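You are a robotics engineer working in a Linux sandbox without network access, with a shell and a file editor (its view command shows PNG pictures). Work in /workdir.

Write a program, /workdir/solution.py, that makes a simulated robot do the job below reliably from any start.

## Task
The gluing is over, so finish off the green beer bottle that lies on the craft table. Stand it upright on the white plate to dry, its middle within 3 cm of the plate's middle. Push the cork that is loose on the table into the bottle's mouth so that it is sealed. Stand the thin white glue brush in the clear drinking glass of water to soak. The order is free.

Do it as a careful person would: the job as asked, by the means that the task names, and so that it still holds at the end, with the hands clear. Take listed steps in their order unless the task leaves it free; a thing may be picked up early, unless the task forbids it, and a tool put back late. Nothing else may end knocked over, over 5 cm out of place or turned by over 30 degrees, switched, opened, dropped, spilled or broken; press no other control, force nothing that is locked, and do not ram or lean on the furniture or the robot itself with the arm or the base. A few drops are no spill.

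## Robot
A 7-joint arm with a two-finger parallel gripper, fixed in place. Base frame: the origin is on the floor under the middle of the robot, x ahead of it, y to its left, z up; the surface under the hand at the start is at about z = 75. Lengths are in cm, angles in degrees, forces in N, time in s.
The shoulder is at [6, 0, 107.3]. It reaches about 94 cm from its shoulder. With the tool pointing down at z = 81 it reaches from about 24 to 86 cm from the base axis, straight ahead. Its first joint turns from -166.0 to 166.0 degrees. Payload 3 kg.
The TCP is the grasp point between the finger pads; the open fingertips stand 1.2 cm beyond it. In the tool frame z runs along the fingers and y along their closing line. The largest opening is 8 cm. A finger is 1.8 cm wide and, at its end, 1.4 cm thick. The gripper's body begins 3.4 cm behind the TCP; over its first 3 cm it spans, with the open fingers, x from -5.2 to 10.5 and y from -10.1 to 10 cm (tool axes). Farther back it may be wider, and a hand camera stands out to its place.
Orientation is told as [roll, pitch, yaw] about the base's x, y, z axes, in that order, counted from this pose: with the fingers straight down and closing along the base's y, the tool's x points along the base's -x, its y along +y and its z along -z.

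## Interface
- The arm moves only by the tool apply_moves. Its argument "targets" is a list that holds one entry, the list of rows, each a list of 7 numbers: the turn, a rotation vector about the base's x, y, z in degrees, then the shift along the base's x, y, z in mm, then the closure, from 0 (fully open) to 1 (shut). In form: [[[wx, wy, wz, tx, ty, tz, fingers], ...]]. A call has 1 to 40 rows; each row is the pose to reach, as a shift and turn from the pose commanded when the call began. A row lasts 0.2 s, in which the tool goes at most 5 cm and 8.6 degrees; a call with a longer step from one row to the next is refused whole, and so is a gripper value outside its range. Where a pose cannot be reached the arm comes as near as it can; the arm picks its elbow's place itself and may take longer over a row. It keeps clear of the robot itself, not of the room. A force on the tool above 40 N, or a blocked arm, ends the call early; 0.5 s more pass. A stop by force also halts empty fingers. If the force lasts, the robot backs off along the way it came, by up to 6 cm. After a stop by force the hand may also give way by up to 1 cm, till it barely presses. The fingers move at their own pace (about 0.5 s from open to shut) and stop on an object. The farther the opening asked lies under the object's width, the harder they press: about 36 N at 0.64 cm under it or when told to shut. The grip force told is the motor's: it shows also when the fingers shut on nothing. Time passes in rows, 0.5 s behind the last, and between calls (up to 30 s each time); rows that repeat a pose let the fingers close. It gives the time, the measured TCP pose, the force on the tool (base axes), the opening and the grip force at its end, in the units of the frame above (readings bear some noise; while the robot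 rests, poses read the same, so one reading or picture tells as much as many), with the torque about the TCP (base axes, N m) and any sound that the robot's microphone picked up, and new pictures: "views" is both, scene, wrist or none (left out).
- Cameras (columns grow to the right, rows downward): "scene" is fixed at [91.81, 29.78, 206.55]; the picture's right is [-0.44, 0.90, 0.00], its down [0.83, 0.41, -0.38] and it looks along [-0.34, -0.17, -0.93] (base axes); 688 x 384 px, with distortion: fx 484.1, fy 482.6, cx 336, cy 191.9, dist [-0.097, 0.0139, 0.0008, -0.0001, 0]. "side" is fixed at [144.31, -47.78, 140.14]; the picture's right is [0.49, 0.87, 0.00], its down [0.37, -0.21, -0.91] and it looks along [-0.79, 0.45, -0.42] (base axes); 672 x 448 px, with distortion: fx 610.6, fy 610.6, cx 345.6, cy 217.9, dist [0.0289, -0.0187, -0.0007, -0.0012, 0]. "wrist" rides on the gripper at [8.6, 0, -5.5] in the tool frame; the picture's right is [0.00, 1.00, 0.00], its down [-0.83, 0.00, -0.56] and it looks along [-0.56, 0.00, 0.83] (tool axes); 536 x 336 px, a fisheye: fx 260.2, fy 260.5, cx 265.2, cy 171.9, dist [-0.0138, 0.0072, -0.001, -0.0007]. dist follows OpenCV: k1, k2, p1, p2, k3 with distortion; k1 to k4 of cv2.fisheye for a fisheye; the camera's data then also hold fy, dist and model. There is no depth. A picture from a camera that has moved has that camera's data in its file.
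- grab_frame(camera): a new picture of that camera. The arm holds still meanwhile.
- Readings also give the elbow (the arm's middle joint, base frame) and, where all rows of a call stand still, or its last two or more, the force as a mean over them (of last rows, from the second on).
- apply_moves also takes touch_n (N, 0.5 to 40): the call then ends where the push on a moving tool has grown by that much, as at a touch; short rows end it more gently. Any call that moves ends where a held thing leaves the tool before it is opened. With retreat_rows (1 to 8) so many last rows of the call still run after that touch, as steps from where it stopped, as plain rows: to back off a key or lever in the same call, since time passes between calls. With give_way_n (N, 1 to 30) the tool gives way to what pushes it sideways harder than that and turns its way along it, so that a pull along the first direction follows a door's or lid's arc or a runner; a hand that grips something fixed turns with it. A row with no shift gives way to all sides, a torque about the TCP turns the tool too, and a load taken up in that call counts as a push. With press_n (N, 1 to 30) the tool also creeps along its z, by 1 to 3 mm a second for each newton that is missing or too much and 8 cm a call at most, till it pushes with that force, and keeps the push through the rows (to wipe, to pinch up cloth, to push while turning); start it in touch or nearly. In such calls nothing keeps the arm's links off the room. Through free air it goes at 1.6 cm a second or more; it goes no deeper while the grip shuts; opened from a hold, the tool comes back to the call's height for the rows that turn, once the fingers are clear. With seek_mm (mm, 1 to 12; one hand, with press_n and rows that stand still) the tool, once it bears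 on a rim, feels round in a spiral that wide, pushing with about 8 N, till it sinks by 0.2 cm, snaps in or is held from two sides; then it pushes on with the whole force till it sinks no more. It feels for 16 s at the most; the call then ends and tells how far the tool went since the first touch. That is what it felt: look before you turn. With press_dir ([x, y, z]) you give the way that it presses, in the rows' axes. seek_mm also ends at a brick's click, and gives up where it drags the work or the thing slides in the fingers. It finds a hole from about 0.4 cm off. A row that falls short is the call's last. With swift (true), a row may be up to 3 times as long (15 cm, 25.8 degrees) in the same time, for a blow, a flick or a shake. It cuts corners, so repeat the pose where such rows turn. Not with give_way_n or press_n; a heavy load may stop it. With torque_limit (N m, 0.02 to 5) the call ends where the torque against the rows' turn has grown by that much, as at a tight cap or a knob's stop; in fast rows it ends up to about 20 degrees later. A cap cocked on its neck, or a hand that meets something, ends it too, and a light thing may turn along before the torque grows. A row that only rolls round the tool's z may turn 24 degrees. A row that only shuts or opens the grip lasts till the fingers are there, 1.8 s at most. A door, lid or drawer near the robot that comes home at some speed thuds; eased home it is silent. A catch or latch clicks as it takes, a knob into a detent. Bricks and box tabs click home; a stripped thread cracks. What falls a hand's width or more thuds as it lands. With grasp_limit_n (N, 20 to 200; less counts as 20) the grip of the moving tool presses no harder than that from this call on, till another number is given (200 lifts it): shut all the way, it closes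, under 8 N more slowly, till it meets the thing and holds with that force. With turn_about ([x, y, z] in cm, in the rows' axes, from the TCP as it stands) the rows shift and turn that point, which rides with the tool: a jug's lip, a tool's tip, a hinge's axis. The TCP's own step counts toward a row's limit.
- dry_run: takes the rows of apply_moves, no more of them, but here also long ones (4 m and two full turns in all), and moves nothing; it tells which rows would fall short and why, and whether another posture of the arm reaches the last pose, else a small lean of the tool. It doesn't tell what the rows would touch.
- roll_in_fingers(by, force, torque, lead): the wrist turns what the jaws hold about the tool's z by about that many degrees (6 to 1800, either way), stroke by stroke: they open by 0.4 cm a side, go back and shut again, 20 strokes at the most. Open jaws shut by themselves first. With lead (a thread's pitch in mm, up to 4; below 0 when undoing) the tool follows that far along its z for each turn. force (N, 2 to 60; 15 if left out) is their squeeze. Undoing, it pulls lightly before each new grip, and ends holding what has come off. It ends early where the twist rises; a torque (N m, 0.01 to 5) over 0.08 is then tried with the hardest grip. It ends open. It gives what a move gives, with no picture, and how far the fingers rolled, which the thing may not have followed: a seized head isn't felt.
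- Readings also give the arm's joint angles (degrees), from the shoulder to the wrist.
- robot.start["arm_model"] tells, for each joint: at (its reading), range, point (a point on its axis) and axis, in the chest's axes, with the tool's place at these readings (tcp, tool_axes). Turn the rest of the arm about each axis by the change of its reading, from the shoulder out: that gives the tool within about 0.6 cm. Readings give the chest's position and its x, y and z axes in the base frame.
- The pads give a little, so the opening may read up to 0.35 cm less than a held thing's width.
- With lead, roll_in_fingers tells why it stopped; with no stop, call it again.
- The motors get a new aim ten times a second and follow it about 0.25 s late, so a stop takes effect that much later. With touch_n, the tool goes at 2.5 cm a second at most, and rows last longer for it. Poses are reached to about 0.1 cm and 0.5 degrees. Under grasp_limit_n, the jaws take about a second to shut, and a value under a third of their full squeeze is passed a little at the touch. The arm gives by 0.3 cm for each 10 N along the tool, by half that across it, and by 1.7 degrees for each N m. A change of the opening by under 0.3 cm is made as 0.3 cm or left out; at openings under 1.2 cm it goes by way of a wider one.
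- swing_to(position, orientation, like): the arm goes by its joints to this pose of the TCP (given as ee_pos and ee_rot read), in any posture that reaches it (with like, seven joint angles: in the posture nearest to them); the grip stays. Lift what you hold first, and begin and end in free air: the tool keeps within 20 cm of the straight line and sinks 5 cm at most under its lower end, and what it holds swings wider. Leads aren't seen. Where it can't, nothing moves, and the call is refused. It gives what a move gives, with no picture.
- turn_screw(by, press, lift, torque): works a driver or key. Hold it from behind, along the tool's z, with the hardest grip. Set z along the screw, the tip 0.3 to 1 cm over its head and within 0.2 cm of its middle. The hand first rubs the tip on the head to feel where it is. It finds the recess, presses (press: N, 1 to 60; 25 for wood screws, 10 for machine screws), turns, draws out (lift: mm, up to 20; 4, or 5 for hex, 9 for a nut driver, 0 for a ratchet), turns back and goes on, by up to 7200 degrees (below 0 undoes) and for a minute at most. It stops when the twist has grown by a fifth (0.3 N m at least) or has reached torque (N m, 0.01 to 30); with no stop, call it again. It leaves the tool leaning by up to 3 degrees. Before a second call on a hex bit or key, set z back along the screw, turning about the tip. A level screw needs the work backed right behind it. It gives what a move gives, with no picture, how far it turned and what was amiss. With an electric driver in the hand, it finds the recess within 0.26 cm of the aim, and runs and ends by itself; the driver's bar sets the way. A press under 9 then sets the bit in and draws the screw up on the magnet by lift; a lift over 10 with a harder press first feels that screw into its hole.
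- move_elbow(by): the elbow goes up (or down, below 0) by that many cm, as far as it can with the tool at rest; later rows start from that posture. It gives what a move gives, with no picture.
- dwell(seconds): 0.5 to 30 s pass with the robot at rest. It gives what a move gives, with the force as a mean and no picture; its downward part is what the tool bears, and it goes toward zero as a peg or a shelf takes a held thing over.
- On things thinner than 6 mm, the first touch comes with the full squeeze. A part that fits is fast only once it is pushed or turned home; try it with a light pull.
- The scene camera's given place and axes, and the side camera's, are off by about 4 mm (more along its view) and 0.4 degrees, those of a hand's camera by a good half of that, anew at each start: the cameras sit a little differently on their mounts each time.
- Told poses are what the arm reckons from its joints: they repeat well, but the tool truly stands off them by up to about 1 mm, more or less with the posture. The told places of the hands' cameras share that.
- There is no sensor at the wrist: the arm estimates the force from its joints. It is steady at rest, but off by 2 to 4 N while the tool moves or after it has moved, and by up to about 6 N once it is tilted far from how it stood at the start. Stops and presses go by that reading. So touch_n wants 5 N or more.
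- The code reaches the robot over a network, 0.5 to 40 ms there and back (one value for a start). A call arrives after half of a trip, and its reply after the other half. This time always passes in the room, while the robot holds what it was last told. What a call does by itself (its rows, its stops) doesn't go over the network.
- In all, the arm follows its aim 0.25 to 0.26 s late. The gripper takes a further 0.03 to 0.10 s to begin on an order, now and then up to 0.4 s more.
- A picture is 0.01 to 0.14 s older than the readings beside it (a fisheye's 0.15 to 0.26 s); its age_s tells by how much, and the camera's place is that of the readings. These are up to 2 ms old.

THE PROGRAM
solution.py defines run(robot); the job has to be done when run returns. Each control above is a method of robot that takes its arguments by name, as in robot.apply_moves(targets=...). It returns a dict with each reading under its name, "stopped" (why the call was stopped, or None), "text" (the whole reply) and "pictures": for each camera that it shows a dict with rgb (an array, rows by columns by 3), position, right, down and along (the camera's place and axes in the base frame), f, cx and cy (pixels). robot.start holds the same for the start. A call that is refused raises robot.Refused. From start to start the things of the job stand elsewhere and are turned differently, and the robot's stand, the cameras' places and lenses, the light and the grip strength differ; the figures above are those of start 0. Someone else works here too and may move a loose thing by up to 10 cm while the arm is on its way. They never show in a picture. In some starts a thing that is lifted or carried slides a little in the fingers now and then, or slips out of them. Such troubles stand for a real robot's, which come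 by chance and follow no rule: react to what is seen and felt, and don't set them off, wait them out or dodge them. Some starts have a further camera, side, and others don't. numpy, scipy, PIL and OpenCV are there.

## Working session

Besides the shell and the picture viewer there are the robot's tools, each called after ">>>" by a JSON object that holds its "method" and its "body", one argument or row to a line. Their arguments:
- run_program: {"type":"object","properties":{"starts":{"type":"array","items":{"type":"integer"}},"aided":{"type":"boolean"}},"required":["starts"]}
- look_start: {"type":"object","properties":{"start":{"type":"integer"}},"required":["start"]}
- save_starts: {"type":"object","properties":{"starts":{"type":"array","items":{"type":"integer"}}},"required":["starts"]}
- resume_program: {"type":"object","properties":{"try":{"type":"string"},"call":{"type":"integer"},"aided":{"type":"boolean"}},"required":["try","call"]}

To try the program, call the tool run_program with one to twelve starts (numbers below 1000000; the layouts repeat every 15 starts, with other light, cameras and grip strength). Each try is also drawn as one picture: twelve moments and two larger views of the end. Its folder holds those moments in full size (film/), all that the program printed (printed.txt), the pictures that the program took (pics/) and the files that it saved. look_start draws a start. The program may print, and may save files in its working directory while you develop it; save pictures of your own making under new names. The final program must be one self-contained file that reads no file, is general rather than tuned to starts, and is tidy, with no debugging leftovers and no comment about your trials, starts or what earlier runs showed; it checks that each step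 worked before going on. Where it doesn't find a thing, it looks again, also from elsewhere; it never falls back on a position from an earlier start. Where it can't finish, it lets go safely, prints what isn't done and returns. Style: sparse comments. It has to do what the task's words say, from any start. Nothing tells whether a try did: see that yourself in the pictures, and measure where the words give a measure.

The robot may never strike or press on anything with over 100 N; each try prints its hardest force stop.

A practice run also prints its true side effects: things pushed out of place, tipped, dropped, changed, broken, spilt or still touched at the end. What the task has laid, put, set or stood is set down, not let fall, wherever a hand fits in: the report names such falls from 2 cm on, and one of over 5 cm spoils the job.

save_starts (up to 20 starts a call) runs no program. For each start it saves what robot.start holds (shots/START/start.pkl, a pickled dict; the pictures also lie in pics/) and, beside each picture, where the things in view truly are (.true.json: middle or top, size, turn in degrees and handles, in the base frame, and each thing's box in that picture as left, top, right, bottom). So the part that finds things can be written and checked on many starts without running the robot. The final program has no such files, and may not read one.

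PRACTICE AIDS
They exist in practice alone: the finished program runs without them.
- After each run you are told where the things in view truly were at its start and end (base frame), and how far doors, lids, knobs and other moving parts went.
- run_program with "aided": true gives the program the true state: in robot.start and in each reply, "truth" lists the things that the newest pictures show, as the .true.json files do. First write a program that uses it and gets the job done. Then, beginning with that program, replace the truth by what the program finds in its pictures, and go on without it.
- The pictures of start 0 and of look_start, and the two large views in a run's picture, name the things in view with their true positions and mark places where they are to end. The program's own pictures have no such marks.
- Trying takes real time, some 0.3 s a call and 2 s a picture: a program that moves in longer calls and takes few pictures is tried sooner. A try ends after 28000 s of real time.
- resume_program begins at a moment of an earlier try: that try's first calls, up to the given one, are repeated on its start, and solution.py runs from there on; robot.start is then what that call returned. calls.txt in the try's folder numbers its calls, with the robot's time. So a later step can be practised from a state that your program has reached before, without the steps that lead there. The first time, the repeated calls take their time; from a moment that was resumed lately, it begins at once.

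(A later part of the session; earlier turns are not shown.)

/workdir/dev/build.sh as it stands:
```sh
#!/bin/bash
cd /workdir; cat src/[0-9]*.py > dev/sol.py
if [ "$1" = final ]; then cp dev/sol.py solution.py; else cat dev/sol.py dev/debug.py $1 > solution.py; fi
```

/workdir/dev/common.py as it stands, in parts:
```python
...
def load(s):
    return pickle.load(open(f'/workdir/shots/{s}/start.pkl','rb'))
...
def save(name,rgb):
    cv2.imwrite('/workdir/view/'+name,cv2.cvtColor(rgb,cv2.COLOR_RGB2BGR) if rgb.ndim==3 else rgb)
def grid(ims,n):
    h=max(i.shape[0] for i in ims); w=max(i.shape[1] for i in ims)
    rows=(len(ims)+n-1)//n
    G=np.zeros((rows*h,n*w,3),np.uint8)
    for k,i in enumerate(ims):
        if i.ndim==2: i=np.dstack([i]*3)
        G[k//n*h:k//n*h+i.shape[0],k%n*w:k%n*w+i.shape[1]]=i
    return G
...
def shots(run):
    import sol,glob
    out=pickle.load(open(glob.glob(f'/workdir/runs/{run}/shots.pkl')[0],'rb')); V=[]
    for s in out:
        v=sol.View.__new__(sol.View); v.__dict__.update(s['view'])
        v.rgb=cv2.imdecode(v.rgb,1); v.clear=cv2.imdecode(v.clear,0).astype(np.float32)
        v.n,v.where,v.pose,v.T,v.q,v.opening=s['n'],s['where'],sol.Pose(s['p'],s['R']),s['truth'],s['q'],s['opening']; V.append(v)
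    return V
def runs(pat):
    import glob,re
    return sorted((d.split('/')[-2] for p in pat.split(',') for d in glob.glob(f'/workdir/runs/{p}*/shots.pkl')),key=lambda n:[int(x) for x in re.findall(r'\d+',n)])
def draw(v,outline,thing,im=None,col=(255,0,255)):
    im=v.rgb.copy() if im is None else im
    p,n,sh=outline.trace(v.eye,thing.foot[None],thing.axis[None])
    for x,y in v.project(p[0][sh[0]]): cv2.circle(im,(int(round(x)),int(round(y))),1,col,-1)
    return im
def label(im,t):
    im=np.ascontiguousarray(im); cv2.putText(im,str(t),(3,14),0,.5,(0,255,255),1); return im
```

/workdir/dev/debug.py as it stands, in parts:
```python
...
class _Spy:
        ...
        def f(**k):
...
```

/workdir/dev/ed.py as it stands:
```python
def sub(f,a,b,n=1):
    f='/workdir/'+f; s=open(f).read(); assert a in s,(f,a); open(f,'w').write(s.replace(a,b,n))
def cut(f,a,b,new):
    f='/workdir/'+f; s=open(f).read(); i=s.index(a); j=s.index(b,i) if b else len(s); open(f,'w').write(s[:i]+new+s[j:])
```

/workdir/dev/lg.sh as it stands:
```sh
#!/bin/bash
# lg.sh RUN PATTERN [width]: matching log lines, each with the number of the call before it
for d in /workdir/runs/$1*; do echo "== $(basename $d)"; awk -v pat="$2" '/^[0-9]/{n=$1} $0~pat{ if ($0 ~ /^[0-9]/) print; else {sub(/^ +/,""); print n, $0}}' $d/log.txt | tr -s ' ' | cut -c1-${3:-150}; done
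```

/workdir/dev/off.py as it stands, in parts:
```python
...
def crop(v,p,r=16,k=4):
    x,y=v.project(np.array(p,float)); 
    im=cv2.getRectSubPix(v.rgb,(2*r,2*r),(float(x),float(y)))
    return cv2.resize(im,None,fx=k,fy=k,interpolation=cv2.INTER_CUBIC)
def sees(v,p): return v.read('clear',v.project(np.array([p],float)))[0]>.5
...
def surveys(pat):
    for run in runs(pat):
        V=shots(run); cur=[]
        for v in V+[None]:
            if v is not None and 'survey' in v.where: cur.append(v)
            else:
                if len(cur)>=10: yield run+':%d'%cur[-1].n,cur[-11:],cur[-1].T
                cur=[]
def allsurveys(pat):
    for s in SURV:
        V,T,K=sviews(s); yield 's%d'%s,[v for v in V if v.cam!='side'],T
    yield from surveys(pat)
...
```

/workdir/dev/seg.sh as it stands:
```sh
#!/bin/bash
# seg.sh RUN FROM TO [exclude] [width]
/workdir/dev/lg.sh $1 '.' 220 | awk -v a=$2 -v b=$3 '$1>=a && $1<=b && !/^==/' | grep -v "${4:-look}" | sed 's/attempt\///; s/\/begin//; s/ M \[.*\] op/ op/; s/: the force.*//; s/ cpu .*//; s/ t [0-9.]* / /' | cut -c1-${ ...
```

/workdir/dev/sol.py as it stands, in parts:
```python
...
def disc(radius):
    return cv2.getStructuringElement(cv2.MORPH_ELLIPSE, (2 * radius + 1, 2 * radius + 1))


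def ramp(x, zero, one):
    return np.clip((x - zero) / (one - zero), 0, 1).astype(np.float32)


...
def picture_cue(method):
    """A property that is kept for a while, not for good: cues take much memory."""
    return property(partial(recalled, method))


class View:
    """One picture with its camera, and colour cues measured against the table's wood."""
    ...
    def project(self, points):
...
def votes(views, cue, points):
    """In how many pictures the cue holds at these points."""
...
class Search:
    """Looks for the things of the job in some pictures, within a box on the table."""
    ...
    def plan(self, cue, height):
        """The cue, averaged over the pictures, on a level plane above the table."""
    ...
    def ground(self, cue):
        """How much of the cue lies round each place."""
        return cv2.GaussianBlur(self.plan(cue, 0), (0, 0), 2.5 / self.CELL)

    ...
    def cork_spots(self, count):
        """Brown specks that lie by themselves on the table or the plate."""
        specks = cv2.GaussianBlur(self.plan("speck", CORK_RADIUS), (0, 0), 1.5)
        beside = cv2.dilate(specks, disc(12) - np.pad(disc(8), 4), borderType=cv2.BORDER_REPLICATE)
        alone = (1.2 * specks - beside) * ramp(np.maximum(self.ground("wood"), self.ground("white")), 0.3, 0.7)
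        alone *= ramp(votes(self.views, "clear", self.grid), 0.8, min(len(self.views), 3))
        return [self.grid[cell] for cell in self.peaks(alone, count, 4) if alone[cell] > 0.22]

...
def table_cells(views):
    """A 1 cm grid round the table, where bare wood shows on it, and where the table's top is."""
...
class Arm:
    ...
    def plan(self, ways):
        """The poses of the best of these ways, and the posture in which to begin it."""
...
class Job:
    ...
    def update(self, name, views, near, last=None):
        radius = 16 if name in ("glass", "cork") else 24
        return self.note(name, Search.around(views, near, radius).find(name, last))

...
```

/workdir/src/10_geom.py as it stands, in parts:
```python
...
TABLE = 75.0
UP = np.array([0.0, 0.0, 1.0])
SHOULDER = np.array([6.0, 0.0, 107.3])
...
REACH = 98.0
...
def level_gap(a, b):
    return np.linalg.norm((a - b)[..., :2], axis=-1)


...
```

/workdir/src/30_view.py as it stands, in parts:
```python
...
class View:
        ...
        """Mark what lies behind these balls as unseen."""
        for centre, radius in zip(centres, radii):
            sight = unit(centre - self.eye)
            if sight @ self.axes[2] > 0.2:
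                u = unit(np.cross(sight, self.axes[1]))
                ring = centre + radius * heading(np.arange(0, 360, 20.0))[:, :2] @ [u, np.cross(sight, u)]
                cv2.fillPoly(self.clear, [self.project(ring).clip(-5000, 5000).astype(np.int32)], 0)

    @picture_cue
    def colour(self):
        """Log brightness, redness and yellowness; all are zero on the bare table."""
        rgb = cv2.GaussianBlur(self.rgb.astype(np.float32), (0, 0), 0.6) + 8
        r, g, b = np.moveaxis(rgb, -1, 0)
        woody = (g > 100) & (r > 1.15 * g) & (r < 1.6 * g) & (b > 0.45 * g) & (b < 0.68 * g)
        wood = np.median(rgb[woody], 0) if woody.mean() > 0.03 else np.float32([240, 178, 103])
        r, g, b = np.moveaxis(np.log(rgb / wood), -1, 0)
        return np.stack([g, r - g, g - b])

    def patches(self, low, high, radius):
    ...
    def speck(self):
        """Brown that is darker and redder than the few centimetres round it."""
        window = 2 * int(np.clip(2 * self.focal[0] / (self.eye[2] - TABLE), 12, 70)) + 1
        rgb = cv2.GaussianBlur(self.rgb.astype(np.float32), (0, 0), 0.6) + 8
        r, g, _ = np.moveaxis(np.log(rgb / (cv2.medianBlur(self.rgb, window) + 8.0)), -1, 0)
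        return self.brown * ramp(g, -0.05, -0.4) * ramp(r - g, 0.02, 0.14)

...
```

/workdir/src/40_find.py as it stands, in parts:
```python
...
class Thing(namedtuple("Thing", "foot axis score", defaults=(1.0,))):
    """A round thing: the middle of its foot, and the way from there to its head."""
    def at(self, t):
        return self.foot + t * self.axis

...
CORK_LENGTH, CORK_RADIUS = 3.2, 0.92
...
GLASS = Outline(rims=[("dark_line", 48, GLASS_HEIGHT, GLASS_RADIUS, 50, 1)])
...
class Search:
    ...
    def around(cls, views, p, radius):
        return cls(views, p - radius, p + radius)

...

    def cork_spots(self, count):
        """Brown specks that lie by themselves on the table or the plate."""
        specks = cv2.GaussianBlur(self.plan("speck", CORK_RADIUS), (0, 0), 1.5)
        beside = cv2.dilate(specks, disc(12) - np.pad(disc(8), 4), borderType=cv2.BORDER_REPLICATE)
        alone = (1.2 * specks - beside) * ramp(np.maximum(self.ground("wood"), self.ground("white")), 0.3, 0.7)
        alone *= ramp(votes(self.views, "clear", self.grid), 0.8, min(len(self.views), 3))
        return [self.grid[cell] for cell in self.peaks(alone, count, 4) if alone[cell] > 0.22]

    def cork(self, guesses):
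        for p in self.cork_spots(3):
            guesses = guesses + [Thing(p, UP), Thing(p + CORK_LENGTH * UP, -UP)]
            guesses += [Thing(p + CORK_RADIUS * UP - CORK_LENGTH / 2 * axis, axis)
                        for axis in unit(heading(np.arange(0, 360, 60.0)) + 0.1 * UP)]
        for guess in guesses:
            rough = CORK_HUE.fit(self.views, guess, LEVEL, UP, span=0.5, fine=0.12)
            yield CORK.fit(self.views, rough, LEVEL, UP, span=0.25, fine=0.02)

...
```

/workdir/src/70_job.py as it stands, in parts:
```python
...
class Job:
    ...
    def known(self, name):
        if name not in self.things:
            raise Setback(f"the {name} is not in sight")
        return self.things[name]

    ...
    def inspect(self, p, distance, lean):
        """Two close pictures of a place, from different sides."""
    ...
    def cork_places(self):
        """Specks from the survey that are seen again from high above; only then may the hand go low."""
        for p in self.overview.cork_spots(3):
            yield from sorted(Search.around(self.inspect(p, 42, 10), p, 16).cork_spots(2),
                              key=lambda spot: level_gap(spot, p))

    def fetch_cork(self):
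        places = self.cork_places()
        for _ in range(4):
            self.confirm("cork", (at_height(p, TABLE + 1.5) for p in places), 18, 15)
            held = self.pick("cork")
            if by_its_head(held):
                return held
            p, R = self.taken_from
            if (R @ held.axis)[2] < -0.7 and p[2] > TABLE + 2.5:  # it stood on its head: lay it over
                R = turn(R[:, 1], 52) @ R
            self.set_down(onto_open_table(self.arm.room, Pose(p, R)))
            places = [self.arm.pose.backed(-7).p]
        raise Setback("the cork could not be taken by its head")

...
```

```bash
cd /workdir/dev; sed -n 50,70p common.py; cat > k1.py <<'E'
from off import *
ims=[]
for name,V,T in surveys('019_'):
    t=T.get('bottle cork')
    if not t or t['tilt']<30: continue
    c=np.array(t['centre']); g,_,top=table_cells(V); S=Search(V,g[top].min(0),g[top].max(0))
    spots=S.cork_spots(3)
    print(name[9:],c,'rank',[round(level_gap(p,c)) for p in spots], end='; ')
    if not any(n==name[:11] and np.linalg.norm(c-cc)<1 for n,cc,_ in ims):
        W=[v for v in V if v.fisheye and sees(v,c)][:4]
        row=[crop(v,c,20,3) for v in W]+[np.dstack([cv2.resize(cv2.getRectSubPix((255*v.speck).astype(np.uint8),(40,40),tuple(map(float,v.project(c)))),None,fx=3,fy=3)]*3) for v in W]
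        ims.append((name[:11],c,np.hstack(row)))
save('m.png',grid([i for _,_,i in ims],1)); print([(n,c) for n,c,_ in ims])
E
python k1.py
```

```text
    for s in out:
        v=sol.View.__new__(sol.View); v.__dict__.update(s['view'])
        v.rgb=cv2.imdecode(v.rgb,1); v.clear=cv2.imdecode(v.clear,0).astype(np.float32)
        v.n,v.where,v.pose,v.T,v.q,v.opening=s['n'],s['where'],sol.Pose(s['p'],s['R']),s['truth'],s['q'],s['opening']; V.append(v)
    return V
def runs(pat):
    import glob,re
    return sorted((d.split('/')[-2] for p in pat.split(',') for d in glob.glob(f'/workdir/runs/{p}*/shots.pkl')),key=lambda n:[int(x) for x in re.findall(r'\d+',n)])
def draw(v,outline,thing,im=None,col=(255,0,255)):
    im=v.rgb.copy() if im is None else im
    p,n,sh=outline.trace(v.eye,thing.foot[None],thing.axis[None])
    for x,y in v.project(p[0][sh[0]]): cv2.circle(im,(int(round(x)),int(round(y))),1,col,-1)
    return im
def label(im,t):
    im=np.ascontiguousarray(im); cv2.putText(im,str(t),(3,14),0,.5,(0,255,255),1); return im
75:268 [88.   9.  75.9] rank [1]; 75:335 [49.9  3.8 75.9] rank []; 75:359 [49.9  3.8 75.9] rank []; 75:382 [49.9  3.8 75.9] rank [64]; 75:411 [49.9  3.8 75.9] rank []; 75:437 [49.9  3.8 75.9] rank []; 75:463 [49.9  3.8 75.9] rank [64]; 75:489 [49.9  3.8 75.9] rank []; 75:514 [49.9  3.8 75.9] rank []; 75:539 [49.9  3.8 75.9] rank [64]; 75:575 [49.9  3.8 75.9] rank []; 75:600 [49.9  3.8 75.9] rank []; 75:623 [49.9  3.8 75.9] rank [64]; 75:655 [49.9  3.8 75.9] rank []; 78:311 [88.2 21.9 75.9] rank []; 78:335 [88.2 21.9 75.9] rank [2]; 80:213 [91.3 19.1 75.9] rank []; 80:238 [91.3 19.1 75.9] rank []; 80:262 [91.3 19.1 75.9] rank []; 80:286 [91.3 19.1 75.9] rank [2, 59]; 83:205 [13.3 68.5 75.9] rank []; 83:229 [13.3 68.5 75.9] rank [35]; 83:267 [13.3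 68.5 75.9] rank [35]; 83:318 [13.3 68.5 75.9] rank [35]; 83:346 [13.3 68.5 75.9] rank [35]; 83:374 [13.3 68.5 75.9] rank [35]; 83:402 [13.3 68.5 75.9] rank []; 83:435 [13.3 68.5 75.9] rank [35]; 83:466 [13.3 68.5 75.9] rank [35]; 83:494 [13.3 68.5 75.9] rank [43]; 83:537 [13.3 68.5 75.9] rank [35]; 83:590 [13.3 68.5 75.9] rank [35, 42]; 83:644 [13.3 68.5 75.9] rank [35]; 83:695 [13.3 68.5 75.9] rank [42]; 84:190 [ 69.9 -50.7  75.9] rank [2]; 89:272 [84.4 14.1 75.9] rank [59]; 89:306 [84.4 14.1 75.9] rank [59]; 89:340 [84.4 14.1 75.9] rank []; 89:363 [84.4 14.1 75.9] rank [59]; 89:397 [84.4 14.1 75.9] rank [59]; 89:463 [84.4 14.1 75.9] rank []; 89:486 [84.4 14.1 75.9] rank [59]; 89:520 [84.4 14.1 75.9] rank [59]; 89:554 [84.4 14.1 75.9] rank []; [('019_start75', array([88. ,  9. , 75.9])), ('019_start75', array([49.9,  3.8, 75.9])), ('019_start78', array([88.2, 21.9, 75.9])), ('019_start80', array([91.3, 19.1, 75.9])), ('019_start83', array([13.3, 68.5, 75.9])), ('019_start84', array([ 69.9, -50.7,  75.9])), ('019_start89', array([84.4, 14.1, 75.9]))]
```

View /workdir/view/m.png

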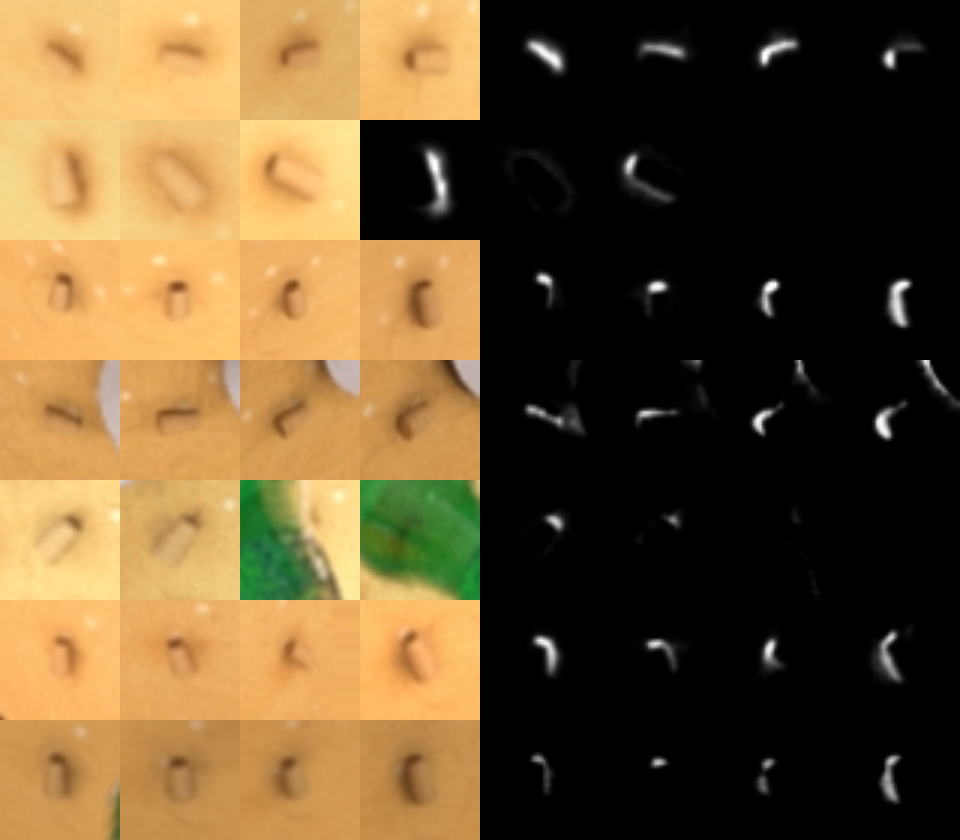

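```bash
cd /workdir/dev; cat > k2.py <<'E'
from off import *
import pickle
D=[]; seen={}
for name,V,T in allsurveys('009_,011_,012_,016_,019_'):
    t=T.get('bottle cork')
    if not t or t['centre'][2]>78: continue
    key=(name.split(':')[0],round(t['centre'][0]),round(t['centre'][2])); seen[key]=seen.get(key,0)+1
    if seen[key]>(3 if t['centre'][2]<76.2 else 1): continue
    D.append((name,[dict(v.__dict__,rgb=cv2.imencode('.png',v.rgb)[1],clear=cv2.imencode('.png',v.clear.astype(np.uint8))[1],T=None) for v in V],T))
pickle.dump(D,open('/tmp/corks.pkl','wb')); print(len(D))
E
python k2.py; cat >> off.py <<'E'
def thaw(d):
    v=View.__new__(View); v.__dict__.update(d); v.rgb=cv2.imdecode(v.rgb,1); v.clear=cv2.imdecode(v.clear,0).astype(np.float32); return v
def corksets():
    import pickle
    for name,V,T in pickle.load(open('/tmp/corks.pkl','rb')): yield name,[thaw(v) for v in V],T
def overview(V):
    g,_,top=table_cells(V); return Search(V,g[top].min(0),g[top].max(0))
E
cat > k3.py <<'E'
from off import *
def rel(v):
    window = 2 * int(np.clip(2 * v.focal[0] / (v.eye[2] - TABLE), 12, 70)) + 1
    rgb = cv2.GaussianBlur(v.rgb.astype(np.float32), (0, 0), 0.6) + 8
    return np.log(rgb / (cv2.medianBlur(v.rgb, window) + 8.0))
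done=set()
for name,V,T in corksets():
    c=np.array(T['bottle cork']['centre']); k=(name.split(':')[0],c[0])
    if k in done or (c[2]>76.2 and not name.startswith('016')): continue
    done.add(k); out=[]
    for v in V:
        if v.fisheye and sees(v,c):
            x,y=v.project(c); p=cv2.getRectSubPix(rel(v).astype(np.float32),(3,3),(float(x),float(y))).mean((0,1))
            out.append([p[1],p[0]-p[1],p[1]-p[2]])
    print(name,c[2],len(out),np.round(np.median(out,0),3))
E
python k3.py
```

```text
58
011_start6:23 75.9 7 [-0.07 -0.03 -0.12]
016_start60:20 76.6 5 [-0.29  0.12  0.04]
016_start61:20 76.6 6 [-0.34  0.13  0.06]
016_start62:21 76.6 6 [-0.25  0.08 -0.01]
016_start63:20 76.6 6 [-0.33  0.12  0.05]
016_start65:20 76.6 5 [-0.23  0.11  0.04]
016_start66:20 76.6 6 [-0.33  0.12  0.06]
016_start69:21 76.6 6 [-0.37  0.12  0.05]
016_start70:20 76.6 5 [-0.23  0.09  0.  ]
016_start74:20 76.6 5 [-0.24  0.12  0.03]
019_start75:268 75.9 6 [-0.1   0.02 -0.05]
019_start75:335 75.9 3 [ 0.02 -0.01 -0.06]
019_start78:311 75.9 6 [-0.08  0.   -0.06]
019_start80:213 75.9 6 [-0.05  0.01 -0.07]
019_start83:205 75.9 8 [ 0.01 -0.01 -0.07]
019_start84:190 75.9 6 [-0.06  0.01 -0.06]
019_start89:272 75.9 6 [-0.03 -0.01 -0.08]
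```

```bash
cd /workdir/dev; cat > k4.py <<'E'
from off import *
def rel(v):
    window = 2 * int(np.clip(2 * v.focal[0] / (v.eye[2] - TABLE), 12, 70)) + 1
    rgb = cv2.GaussianBlur(v.rgb.astype(np.float32), (0, 0), 0.8) + 8
    return np.moveaxis(np.log(rgb / (cv2.medianBlur(v.rgb, window) + 8.0)),-1,0)
def pink(v):
    r,g,b=rel(v)
    return v.brown*ramp(r+b-2*g,0.015,0.06)*ramp(g,0.08,0.02)*ramp(b-g,0.25,0.15)
View.pink=picture_cue(pink)
if __name__=='__main__':
  ims=[]
  for name,V,T in corksets():
    if name not in ('019_start75:335','019_start83:205','019_start89:272','019_start80:213'): continue
    S=overview(V); c=np.array(T['bottle cork']['centre'])
    im=np.dstack([S.plan('speck',.9),S.plan('pink',1.2),S.plan('pink',1.2)]); im=(im*400).clip(0,255).astype(np.uint8)
    ij=((c-S.grid[0,0])/S.CELL)[:2]; cv2.circle(im,(int(ij[1]),int(ij[0])),12,(255,255,0),1)
    ims.append(label(cv2.resize(im,None,fx=1.3,fy=1.3),name))
  save('m.png',grid(ims,2))
E
python k4.py
```

```text
(no output)
```

View /workdir/view/m.png

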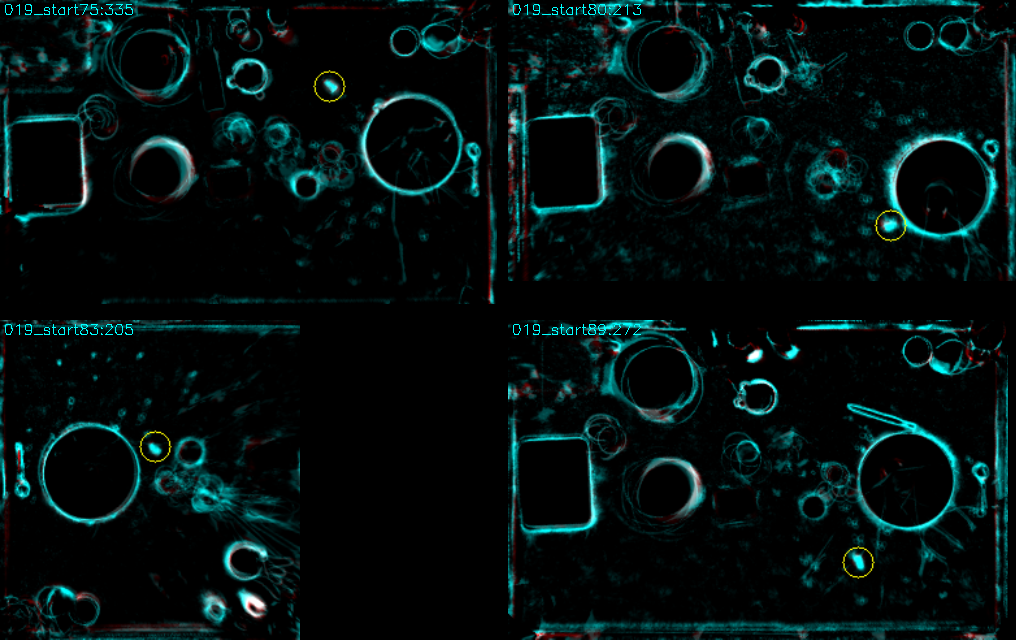

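```bash
cd /workdir/dev; cat > k5.py <<'E'
from k4 import *
import pickle
def speck2(v):
    r,g,b=rel(v)
    lit=cv2.erode(v.brown,disc(2))*ramp(r+b-2*g,0.015,0.06)*ramp(g,0.08,0.02)*ramp(b-g,0.25,0.15)
    shaded=v.brown*ramp(g,-0.05,-0.4)*ramp(r-g,0.02,0.14)
    return np.maximum(lit,shaded)
View.speck2=picture_cue(speck2)
R=[]
for name,V,T in corksets():
    S=overview(V); c=np.array(T['bottle cork']['centre'])
    R.append((name,c,S.grid.astype(np.float32),S.plan('speck',.9),S.plan('speck2',1.3),S.ground('wood'),S.ground('white'),votes(V,'clear',S.grid).astype(np.float32),S.plan('wood',0),{k:t['centre'] for k,t in T.items()}))
pickle.dump(R,open('/tmp/cp.pkl','wb'))
E
python k5.py; cat > k6.py <<'E'
from off import *
import pickle
R=pickle.load(open('/tmp/cp.pkl','rb'))
def ev(f,show=False):
    out=[]
    for name,c,g,s1,s2,wood,white,clear,w0,T in R:
        a=f(s1,s2,wood,white,clear,w0); a[level_gap(g,SHOULDER)>REACH]=-1
        d=level_gap(g,c); t=a[d<2.5].max(); b=np.where(d>4,a,-1); p=g[np.unravel_index(b.argmax(),b.shape)]
        near=min(T,key=lambda k:level_gap(np.array(T[k]),p))
        out.append((t,b.max(),c[2]<76.2))
        if show and (t<.35 or b.max()>.2): print('  ',name,c[2],'%.2f %.2f'%(t,b.max()),near,'%.0f'%level_gap(np.array(T[near]),p))
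    o=np.array(out); L=o[:,2]>0
    print('lying',np.percentile(o[L,0],[0,20,50]),'standing',np.percentile(o[~L,0],[0,20,50]),'false',np.percentile(o[:,1],[50,80,100]),'wins',(o[:,0]>o[:,1]).mean())
def alone(s,wood,white,clear,ro=12,ri=8,k=1.2):
    s=cv2.GaussianBlur(s,(0,0),1.5)
    beside=cv2.dilate(s,disc(ro)-np.pad(disc(ri),ro-ri),borderType=cv2.BORDER_REPLICATE)
    return (k*s-beside)*ramp(np.maximum(wood,white),.3,.7)*ramp(clear,.8,3)
if __name__=='__main__':
  ev(lambda s1,s2,w,wh,c,w0:alone(s1,w,wh,c))
  ev(lambda s1,s2,w,wh,c,w0:alone(s2,w,wh,c),True)
  ev(lambda s1,s2,w,wh,c,w0:alone(s2,w,wh,c,10,8))
E
python k6.py
```

```text
lying [0.03 0.1  0.16] standing [0.38 0.57 0.62] false [0.19 0.24 0.74] wins 0.8448275862068966
   s30 76.6 0.57 0.31 dial 19
   s32 76.6 0.60 0.26 spares drawer 7
   s34 76.6 0.68 0.32 blue sand jar lid 2
   s35 76.6 0.64 0.30 plate 13
   s37 76.6 0.73 0.38 glue brush 6
   s38 76.6 0.69 0.35 beer bottle 22
   s39 76.6 0.59 0.32 dial 16
   s40 76.6 0.76 0.21 spares drawer 8
   s43 76.6 0.61 0.46 rinsing glass 2
   s44 76.6 0.75 0.35 sticks drawer 7
   009_start5:20 76.6 0.63 0.30 glue brush 8
   009_start6:21 76.6 0.77 0.42 spares drawer 7
   009_start8:20 76.6 0.83 0.43 beer bottle 21
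   009_start9:20 76.6 0.90 0.38 dial 16
   009_start10:20 76.6 0.67 0.28 yellow sand jar lid 4
   009_start12:20 76.6 0.80 0.33 spares drawer 7
   009_start14:20 76.6 0.78 0.40 spares drawer 7
   011_start6:23 75.9 0.73 0.30 blue sand jar lid 2
   011_start6:59 75.9 0.82 0.33 red sand jar 2
   012_start45:20 76.6 0.77 0.29 blue sand jar lid 3
   012_start46:20 76.6 0.68 0.42 spares drawer 7
   012_start47:20 76.6 0.79 0.26 glue brush 8
   012_start48:20 76.6 0.72 0.38 dial 14
   012_start49:20 76.6 0.77 0.36 spares drawer 6
   012_start52:20 76.6 0.71 0.42 blue sand jar lid 2
   012_start56:20 76.6 0.60 0.32 spares drawer 8
   012_start58:20 76.6 0.63 0.29 blue sand jar lid 2
   016_start60:20 76.6 0.72 0.41 spares drawer 8
   016_start61:20 76.6 0.76 0.41 rinsing glass 2
   016_start62:21 76.6 0.73 0.36 spares drawer 6
   016_start63:20 76.6 0.75 0.27 plate 17
   016_start65:20 76.6 0.55 0.33 glue brush 8
   016_start66:20 76.6 0.76 0.32 spares drawer 8
   016_start69:21 76.6 0.78 0.54 spares drawer 7
   016_start70:20 76.6 0.80 0.27 teaspoon 3
   016_start74:20 76.6 0.69 0.39 glue brush 7
   019_start75:20 76.6 0.72 0.63 glue brush 7
   019_start75:268 75.9 0.71 0.31 glue stick 2
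   019_start75:335 75.9 0.63 0.36 glue stick 1
   019_start75:359 75.9 0.69 0.34 glue stick 1
   019_start75:382 75.9 0.55 0.40 glue stick 1
   019_start78:20 76.6 0.71 0.30 spares drawer 7
   019_start78:311 75.9 0.52 0.37 rinsing glass 3
   019_start78:335 75.9 0.52 0.37 rinsing glass 3
   019_start80:20 76.6 0.63 0.20 rinsing glass 2
   019_start80:213 75.9 0.67 0.25 glue stick 1
   019_start80:238 75.9 0.67 0.30 glue stick 5
   019_start80:262 75.9 0.65 0.22 dial 19
   019_start83:20 76.6 0.72 0.24 teaspoon 4
   019_start83:205 75.9 0.62 0.34 teaspoon 6
   019_start83:229 75.9 0.68 0.31 teaspoon 37
   019_start83:267 75.9 0.63 0.35 teaspoon 3
   019_start84:22 76.6 0.75 0.41 spares drawer 7
   019_start84:190 75.9 0.50 0.43 spares drawer 7
   019_start89:20 76.6 0.75 0.41 blue sand jar lid 2
   019_start89:272 75.9 0.64 0.67 blue sand jar lid 2
   019_start89:306 75.9 0.73 0.79 red sand jar lid 2
   019_start89:340 75.9 0.76 0.47 blue sand jar lid 2
lying [0.5  0.58 0.66] standing [0.55 0.63 0.72] false [0.35 0.41 0.79] wins 0.9655172413793104
lying [0.5  0.58 0.67] standing [0.55 0.63 0.72] false [0.36 0.42 0.79] wins 0.9655172413793104
```

```bash
cd /workdir/dev; cat > k7.py <<'E'
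from off import *
ims=[]
for name,V,T in corksets():
    if name not in ('019_start75:382','016_start69:21','012_start46:20'): continue
    c=np.array(T['spares drawer']['centre'])
    W=sorted([v for v in V if v.fisheye and sees(v,c)],key=lambda v:np.linalg.norm(v.eye-c))[:2]
    for v in W:
        im=v.rgb.copy(); e=cv2.morphologyEx(v.wood,cv2.MORPH_GRADIENT,disc(1))>0; im[e]=(0,0,255); ims.append(im)
save('m.png',grid(ims,2))
E
python k7.py; ./seg.sh 019_start75 540 555 'xx' 130 | grep -v '^5.. look' | cut -c1-130 | tail -14
```

```text
544 plan cork_bottle/cork_in_mouth/inspect way [(0, 0.0)] gap/strain 7.0#-4/0.0
545 swing [63.22, 22.03, 110.08] [ 0 -15 57] F [-1.7, 1.6, 0.2] op 7.98 g 0.1 q [ 11 4 8 112 11 52 -44] dq 1 
546 plan cork_bottle/cork_in_mouth/inspect way [(0, 0.0)] gap/strain 7.0#-2/0.0
547 swing [62.2, 24.51, 110.1] [ 0 -15 -13] F [-1.6, 1.2, -0.3] op 7.98 g 0.0 q [ 18 4 8 112 -12 52 45] dq 1 
548 fit NECK score 0.47 moved [ 0.2 -0.12 0. ] turned 0.0 tilt 0.0 0 err [ 0.13 -0.05 -0.05]
548 plan cork_bottle/fetch_cork/confirm/cork_places/inspect way [(0, 0.0)] gap/strain 12.0#34/0.0
549 swing [54.91, -26.36, 107.0] [ -5 -10 -20] F [-2.2, 1.6, -0.4] op 7.98 g 0.0 q [ -9 -4 -18 126 -7 47 -2] dq 3 
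550 swing [15.81, -48.04, 100.76] [ 0 -10 -30] F [-1.0, 0.9, -0.4] op 7.98 g 0.0 q [-32 -12 -48 140 -2 42 -49] dq 1 
551 plan cork_bottle/fetch_cork/confirm/cork_places/inspect way [(0, 0.0)] gap/strain 2.7#19/0.0
552 swing [36.27, -38.36, 100.81] [ 0 -10 -100] F [-1.2, -0.4, -1.7] op 7.98 g 0.1 q [-22 -9 -28 140 -18 43 63] dq 3 
553 plan cork_bottle/fetch_cork/confirm/inspect way [(3, 0.45)] gap/strain 4.8#19/0.0
554 swing [36.22, -49.95, 107.09] [ 8 -12 -102] F [-0.6, 2.4, -2.2] op 7.98 g 0.1 q [-25 -1 -34 124 -4 42 46] dq 14 
555 swing [33.82, -56.72, 93.24] [ 0 -5 -101] F [-2.2, 1.2, -0.4] op 7.98 g 0.0 q [-46 23 -18 112 6 42 34] dq 10 the force on the 
555 PRINT cork_bottle: the arm did not get through
```

View /workdir/view/m.png

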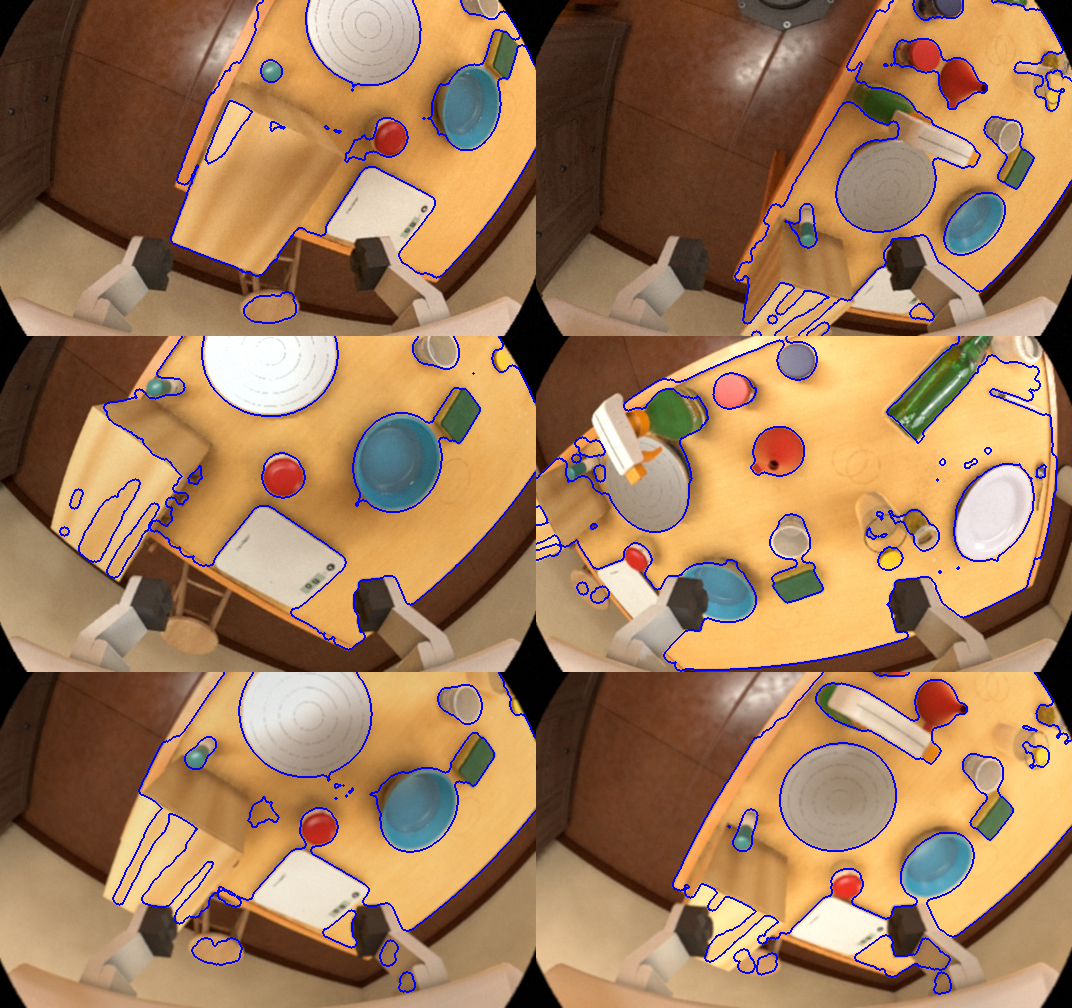

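```bash
cd /workdir/dev; python - <<'E'
from ed import *
cut('src/30_view.py','''        """Brown that is darker and redder''','''
    @picture_cue
    def dark(''','''        """Brown that is pinker, or darker and redder, than the few centimetres round it."""
        window = 2 * int(np.clip(2 * self.focal[0] / (self.eye[2] - TABLE), 12, 70)) + 1
        rgb = cv2.GaussianBlur(self.rgb.astype(np.float32), (0, 0), 0.8) + 8
        r, g, b = np.moveaxis(np.log(rgb / (cv2.medianBlur(self.rgb, window) + np.float32(8))), -1, 0)
        lit = ramp(r + b - 2 * g, 0.015, 0.06) * ramp(g, 0.08, 0.02) * ramp(b - g, 0.25, 0.15)
        shaded = ramp(g, -0.05, -0.4) * ramp(r - g, 0.02, 0.14)
        return np.maximum(lit * cv2.erode(self.brown, disc(2)), shaded * self.brown)
''')
sub('src/40_find.py','self.plan("speck", CORK_RADIUS)','self.plan("speck", 1.3)')
E
bash build.sh; cat > k8.py <<'E'
from off import *
from k6 import alone
T_,F_=[],[]
for run in runs('011_,012_,016_,019_'):
    V=shots(run); W=[v for v in V if 'cork_places' in v.where]
    for a,b in zip(W[::2],W[1::2]):
        p=a.eye+a.axes[2]*(a.eye[2]-75)/-a.axes[2][2]; c=np.array(b.T['bottle cork']['centre'])
        S=Search.around([a,b],p,16)
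        A=alone(S.plan('speck',1.3),S.ground('wood'),S.ground('white'),votes([a,b],'clear',S.grid)*1.5)
        for s in S.cork_spots(2):
            sc=A[level_gap(S.grid,s)<.1].max()
            S2=Search([a,b],s-1,s+1); S2.cork_spots=lambda n:[s]
            best=max(S2.cork([]),key=lambda t:t.score)
            if level_gap(s,c)<3: T_.append((sc,best.score,c[2]<76.2,level_gap(best.at(1.6),c)))
            else:
                near=min(b.T,key=lambda k:level_gap(np.array(b.T[k]['centre']),s)); F_.append((round(float(sc),2),round(best.score,2),run[:3]+run[9:],near[:12]))
T_=np.array(T_); L=T_[:,2]>0
print('lying',T_[L][:,[0,1,3]].T); print('standing',np.percentile(T_[~L][:,[0,1,3]],[0,20,50,100],axis=0).T)
print(sorted(F_)[::-1][:22],len(F_))
E
python k8.py
```

```text
lying [[0.82 0.69 0.8  0.47]
 [0.45 0.54 0.57 0.48]
 [0.02 0.15 0.04 0.45]]
standing [[0.64 0.71 0.75 0.87]
 [0.52 0.58 0.63 0.66]
 [0.02 0.07 0.15 0.37]]
[(0.39, 0.32, '01975', 'mini drawer '), (0.33, 0.42, '01980', 'plate'), (0.33, 0.4, '01258', 'yellow sand '), (0.32, 0.4, '01975', 'spares drawe'), (0.28, 0.35, '01989', 'funnel'), (0.27, 0.15, '01669', 'bottle cork'), (0.27, 0.13, '01256', 'bottle cork'), (0.26, 0.32, '01245', 'beer bottle'), (0.25, 0.56, '01983', 'blue sand ja'), (0.25, 0.33, '01978', 'bottle cork'), (0.24, 0.58, '01983', 'teaspoon'), (0.24, 0.4, '01249', 'bottle cork'), (0.23, 0.59, '01989', 'blue sand ja'), (0.23, 0.35, '01989', 'funnel'), (0.23, 0.15, '01663', 'bottle cork'), (0.23, 0.14, '01248', 'bottle cork'), (0.22, 0.42, '01975', 'glue stick'), (0.22, 0.12, '01984', 'bottle cork')] 18
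```

```bash
cd /workdir/dev; ./seg.sh 019_start75 283 310 'look\|swing' 150; ./lg.sh 019_start83 'find cork|fit CORK|PRINT cork|plan.*cork/pick' 150 | tail -22
```

```text
283 apply [83.46, 9.82, 84.74] [ 0 -15 -8] F [-0.8, 0.0, -0.7] op 4.78 g 0.1 
283 plan cork_bottle/fetch_cork/_pick2/pick/approach way [(10, np.float64(8.0))] gap/strain 6.1#28/0.0 2.7#34/0.0
286 fit CORK score 0.45 moved [0.1 0.02 0. ] turned 0.0 tilt 84.3 84 err [ 0.12 -0.02 0.02]
287 apply [87.73, 8.6, 80.23] [ 0 -15 46] F [-1.2, 1.4, 0.3] op 4.78 g 0.1 
288 apply [87.96, 8.78, 76.67] [ 0 -15 46] F [-1.7, 1.4, 0.6] op 4.78 g 0.1 
289 apply [87.97, 8.87, 76.66] [ 0 -15 46] F [-2.1, 1.5, -0.5] op 2.0 g 18.5 
289 INHAND bottle cork None -> [0.4 0.01 0.58] tilt 85
290 apply [87.97, 8.87, 76.65] [ 0 -15 46] F [-2.2, 1.5, -0.5] op 1.95 g 39.2 
291 apply [87.97, 8.86, 83.69] [ 0 -15 46] F [-0.6, 1.5, -0.4] op 1.95 g 38.9 
291 plan cork_bottle/fetch_cork/set_down way [(15, np.float64(3.09))] gap/strain 5.9#19/0.0 4.8#0/0.0 4.1#19/0.0
294 apply [50.02, 4.01, 79.13] [ 0 -15 45] F [-1.1, 1.9, 0.6] op 1.95 g 39.2 
295 apply [50.08, 3.97, 76.61] [ 0 -15 45] F [-1.4, 0.8, 0.5] op 1.95 g 38.9 stopped in row 15
296 apply [50.08, 3.97, 76.61] [ 0 -15 45] F [-1.5, 0.7, 0.5] op 3.46 g 0.1 
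297 apply [48.71, 2.73, 83.33] [ 0 -15 45] F [-0.4, 1.8, -2.3] op 3.46 g 0.1 
297 plan cork_bottle/fetch_cork/confirm/inspect way [(0, 0.0)] gap/strain 2.1#19/0.0
299 plan cork_bottle/fetch_cork/confirm/inspect way [(0, 0.0)] gap/strain 4.5#24/0.0
303 find cork scores [0.47, 0.44, 0.44] at [61.55 12.55 75.92] [-0.99 -0.12 0.1 ] err [11.65 8.75 0.02]
304 apply [46.63, 5.79, 84.82] [ 0 -15 -30] F [-1.2, 2.1, -1.8] op 4.76 g 0.1 
304 plan cork_bottle/fetch_cork/_pick2/pick/approach way [(0, 0.0)] gap/strain 2.3#0/0.0 0.0#-4/0.0
310 fit CORK score 0.18 moved [-0. -0.38 0. ] turned 0.0 tilt 84.3 84 err [11.65 8.37 0.02]
310 PRINT cork_bottle: the cork is not where it was
174 find cork scores [0.67, 0.45, 0.44] at [ 2.03 70.05 76.6 ] [0. 0. 1.] err [0.03 0.05 0. ] cpu 0.6
177 fit CORK score 0.56 moved [-0.08 0.05 0. ] turned 0.0 tilt 0.0 0 err [-0.05 0.1 0. ]
185 PRINT cork_bottle: it slipped out of the fingers
209 PRINT cork_bottle: the cork is not in sight
245 find cork scores [] at [] [] err None cpu 0.1
245 PRINT cork_bottle: the cork is not in sight
289 find cork scores [0.5, 0.47, 0.47] at [17.52 40.16 75.92] [ 0.86 -0.49 0.1 ] err [ 4.22 -28.34 0.02] cpu 1.1
296 fit CORK score 0.11 moved [0.1 0.21 0. ] turned 0.0 tilt 84.3 84 err [ 4.32 -28.14 0.02]
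296 PRINT cork_bottle: the cork is not where it was
326 PRINT cork_bottle: the cork is not in sight
513 find cork scores [0.5, 0.45, 0.45] at [54.17 83.11 75.92] [-0.32 0.94 0.1 ] err [40.87 14.61 0.02] cpu 0.7
514 PRINT cork_bottle: it is out of reach
559 find cork scores [0.52, 0.52, 0.52] at [17. 40.21 75.92] [ 0.87 -0.48 0.1 ] err [ 3.7 -28.29 0.02] cpu 0.7
567 fit CORK score 0.10 moved [-0.14 -0.05 0. ] turned 0.0 tilt 84.3 84 err [ 3.56 -28.33 0.02]
567 PRINT cork_bottle: the cork is not where it was
613 find cork scores [0.53, 0.53, 0.5] at [17.05 40.1 75.92] [ 0.87 -0.49 0.1 ] err [ 3.75 -28.4 0.02] cpu 0.7
619 fit CORK score 0.29 moved [-0.34 -0.61 0. ] turned 0.0 tilt 84.3 84 err [ 3.4 -29.01 0.02]
622 PRINT cork_bottle: something is in the way at the cork
665 find cork scores [0.51, 0.5, 0.49] at [17.26 40.09 75.92] [ 0.86 -0.51 0.1 ] err [ 3.96 -28.41 0.02] cpu 0.8
671 fit CORK score 0.13 moved [ 0.06 -0.23 0. ] turned 0.0 tilt 84.3 84 err [ 4.02 -28.64 0.02]
671 PRINT cork_bottle: the cork is not where it was
705 PRINT cork_bottle: the cork is not in sight
```

```bash
cd /workdir/dev; sed -e "s/if 'cork_places' in v.where/if v.where.endswith('fetch_cork\/confirm\/inspect')/" k8.py > k9.py; python k9.py
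```

```text
lying [[0.71 0.85 0.69 0.56 0.39 0.8  0.69 0.55 0.67]
 [0.67 0.5  0.5  0.59 0.58 0.56 0.68 0.57 0.56]
 [0.07 0.06 0.01 0.22 0.04 0.03 0.04 0.08 0.09]]
standing [[0.53 0.54 0.55 0.61]
 [0.64 0.68 0.71 0.77]
 [0.01 0.05 0.08 0.13]]
[(0.34, 0.34, '01984', 'rinsing glas'), (0.32, 0.24, '01258', 'beer bottle'), (0.3, 0.51, '01983', 'teaspoon'), (0.3, 0.47, '01980', 'beer bottle'), (0.3, 0.47, '01975', 'yellow sand '), (0.29, 0.52, '01983', 'teaspoon'), (0.27, 0.45, '01983', 'teaspoon'), (0.27, 0.43, '01983', 'beer bottle'), (0.27, 0.4, '01978', 'glue jar'), (0.26, 0.4, '01983', 'teaspoon'), (0.25, 0.5, '01983', 'teaspoon'), (0.25, 0.5, '01983', 'teaspoon'), (0.25, 0.41, '01983', 'teaspoon'), (0.24, 0.48, '01983', 'teaspoon'), (0.24, 0.39, '01669', 'plate'), (0.23, 0.14, '01984', 'bottle cork')] 16
```

```bash
cd /workdir/dev; python - <<'E'
from ed import *
sub('src/40_find.py','def cork_spots(self, count):','def cork_spots(self, count, least):')
sub('src/40_find.py','if alone[cell] > 0.22]','if alone[cell] > least]')
sub('src/40_find.py','for p in self.cork_spots(3):','for p in self.cork_spots(2, 0.36):')
cut('src/70_job.py','''        for p in self.overview.cork_spots(3):''','''
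    def fetch_cork''','''        for p in self.overview.cork_spots(4, 0.25):
            least = 0.33 + 0.003 * level_gap(p, self.known("bottle").foot)
            yield from Search.around(self.inspect(p, 42, 10), p, 16).cork_spots(2, least)
''')
E
bash build.sh; ./lg.sh 019_start83 'find glass|PRINT soak' 120 | sed -n '1,5p;14,26p'; cat > g1.py <<'E'
from off import *
V=shots('019_start83'); W=[v for v in V if 'brush_soaks' in v.where]
print([v.n for v in W])
W=[v for v in W if 330<v.n<360][:2]+W[:2]
save('m.png',grid([label(draw(v,GLASS,Thing(np.array([26.2,81.4,75]),UP)),v.n) for v in W],2))
E
python g1.py
```

```text
== 019_start83
20 find glass scores [] at [] [] err None cpu 0.6
20 find glass scores [0.18, 0.14, 0.11] at [26.04 81.43 80. ] [0. 0. 1.] err [-0.16 0.03 0. ] cpu 0.6
24 find glass scores [0.56] at [26.25 81.42 80. ] [0. 0. 1.] err [0.05 0.02 0. ] cpu 0.1
38 PRINT soak_brush: it slipped out of the fingers
205 find glass scores [] at [] [] err None cpu 0.4
229 find glass scores [] at [] [] err None cpu 0.5
267 find glass scores [] at [] [] err None cpu 0.5
318 find glass scores [] at [] [] err None cpu 0.4
346 find glass scores [] at [] [] err None cpu 0.4
346 find glass scores [0.14, 0.12] at [50.25 34.27 80. ] [0. 0. 1.] err [ 24.05 -47.13 0. ] cpu 0.4
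350 find glass scores [] at [] [] err None cpu 0.1
354 find glass scores [] at [] [] err None cpu 0.1
354 PRINT soak_brush: the glass is not in sight
374 find glass scores [] at [] [] err None cpu 0.5
374 find glass scores [0.14, 0.13] at [50.84 34.96 80. ] [0. 0. 1.] err [ 24.64 -46.44 0. ] cpu 0.5
379 find glass scores [] at [] [] err None cpu 0.1
383 find glass scores [] at [] [] err None cpu 0.1
[22, 24, 61, 63, 82, 84, 348, 350, 352, 354, 377, 379, 381, 383, 405, 407, 409, 411, 413, 415, 437, 439, 441, 443, 445, 447, 469, 471, 473, 475]
```

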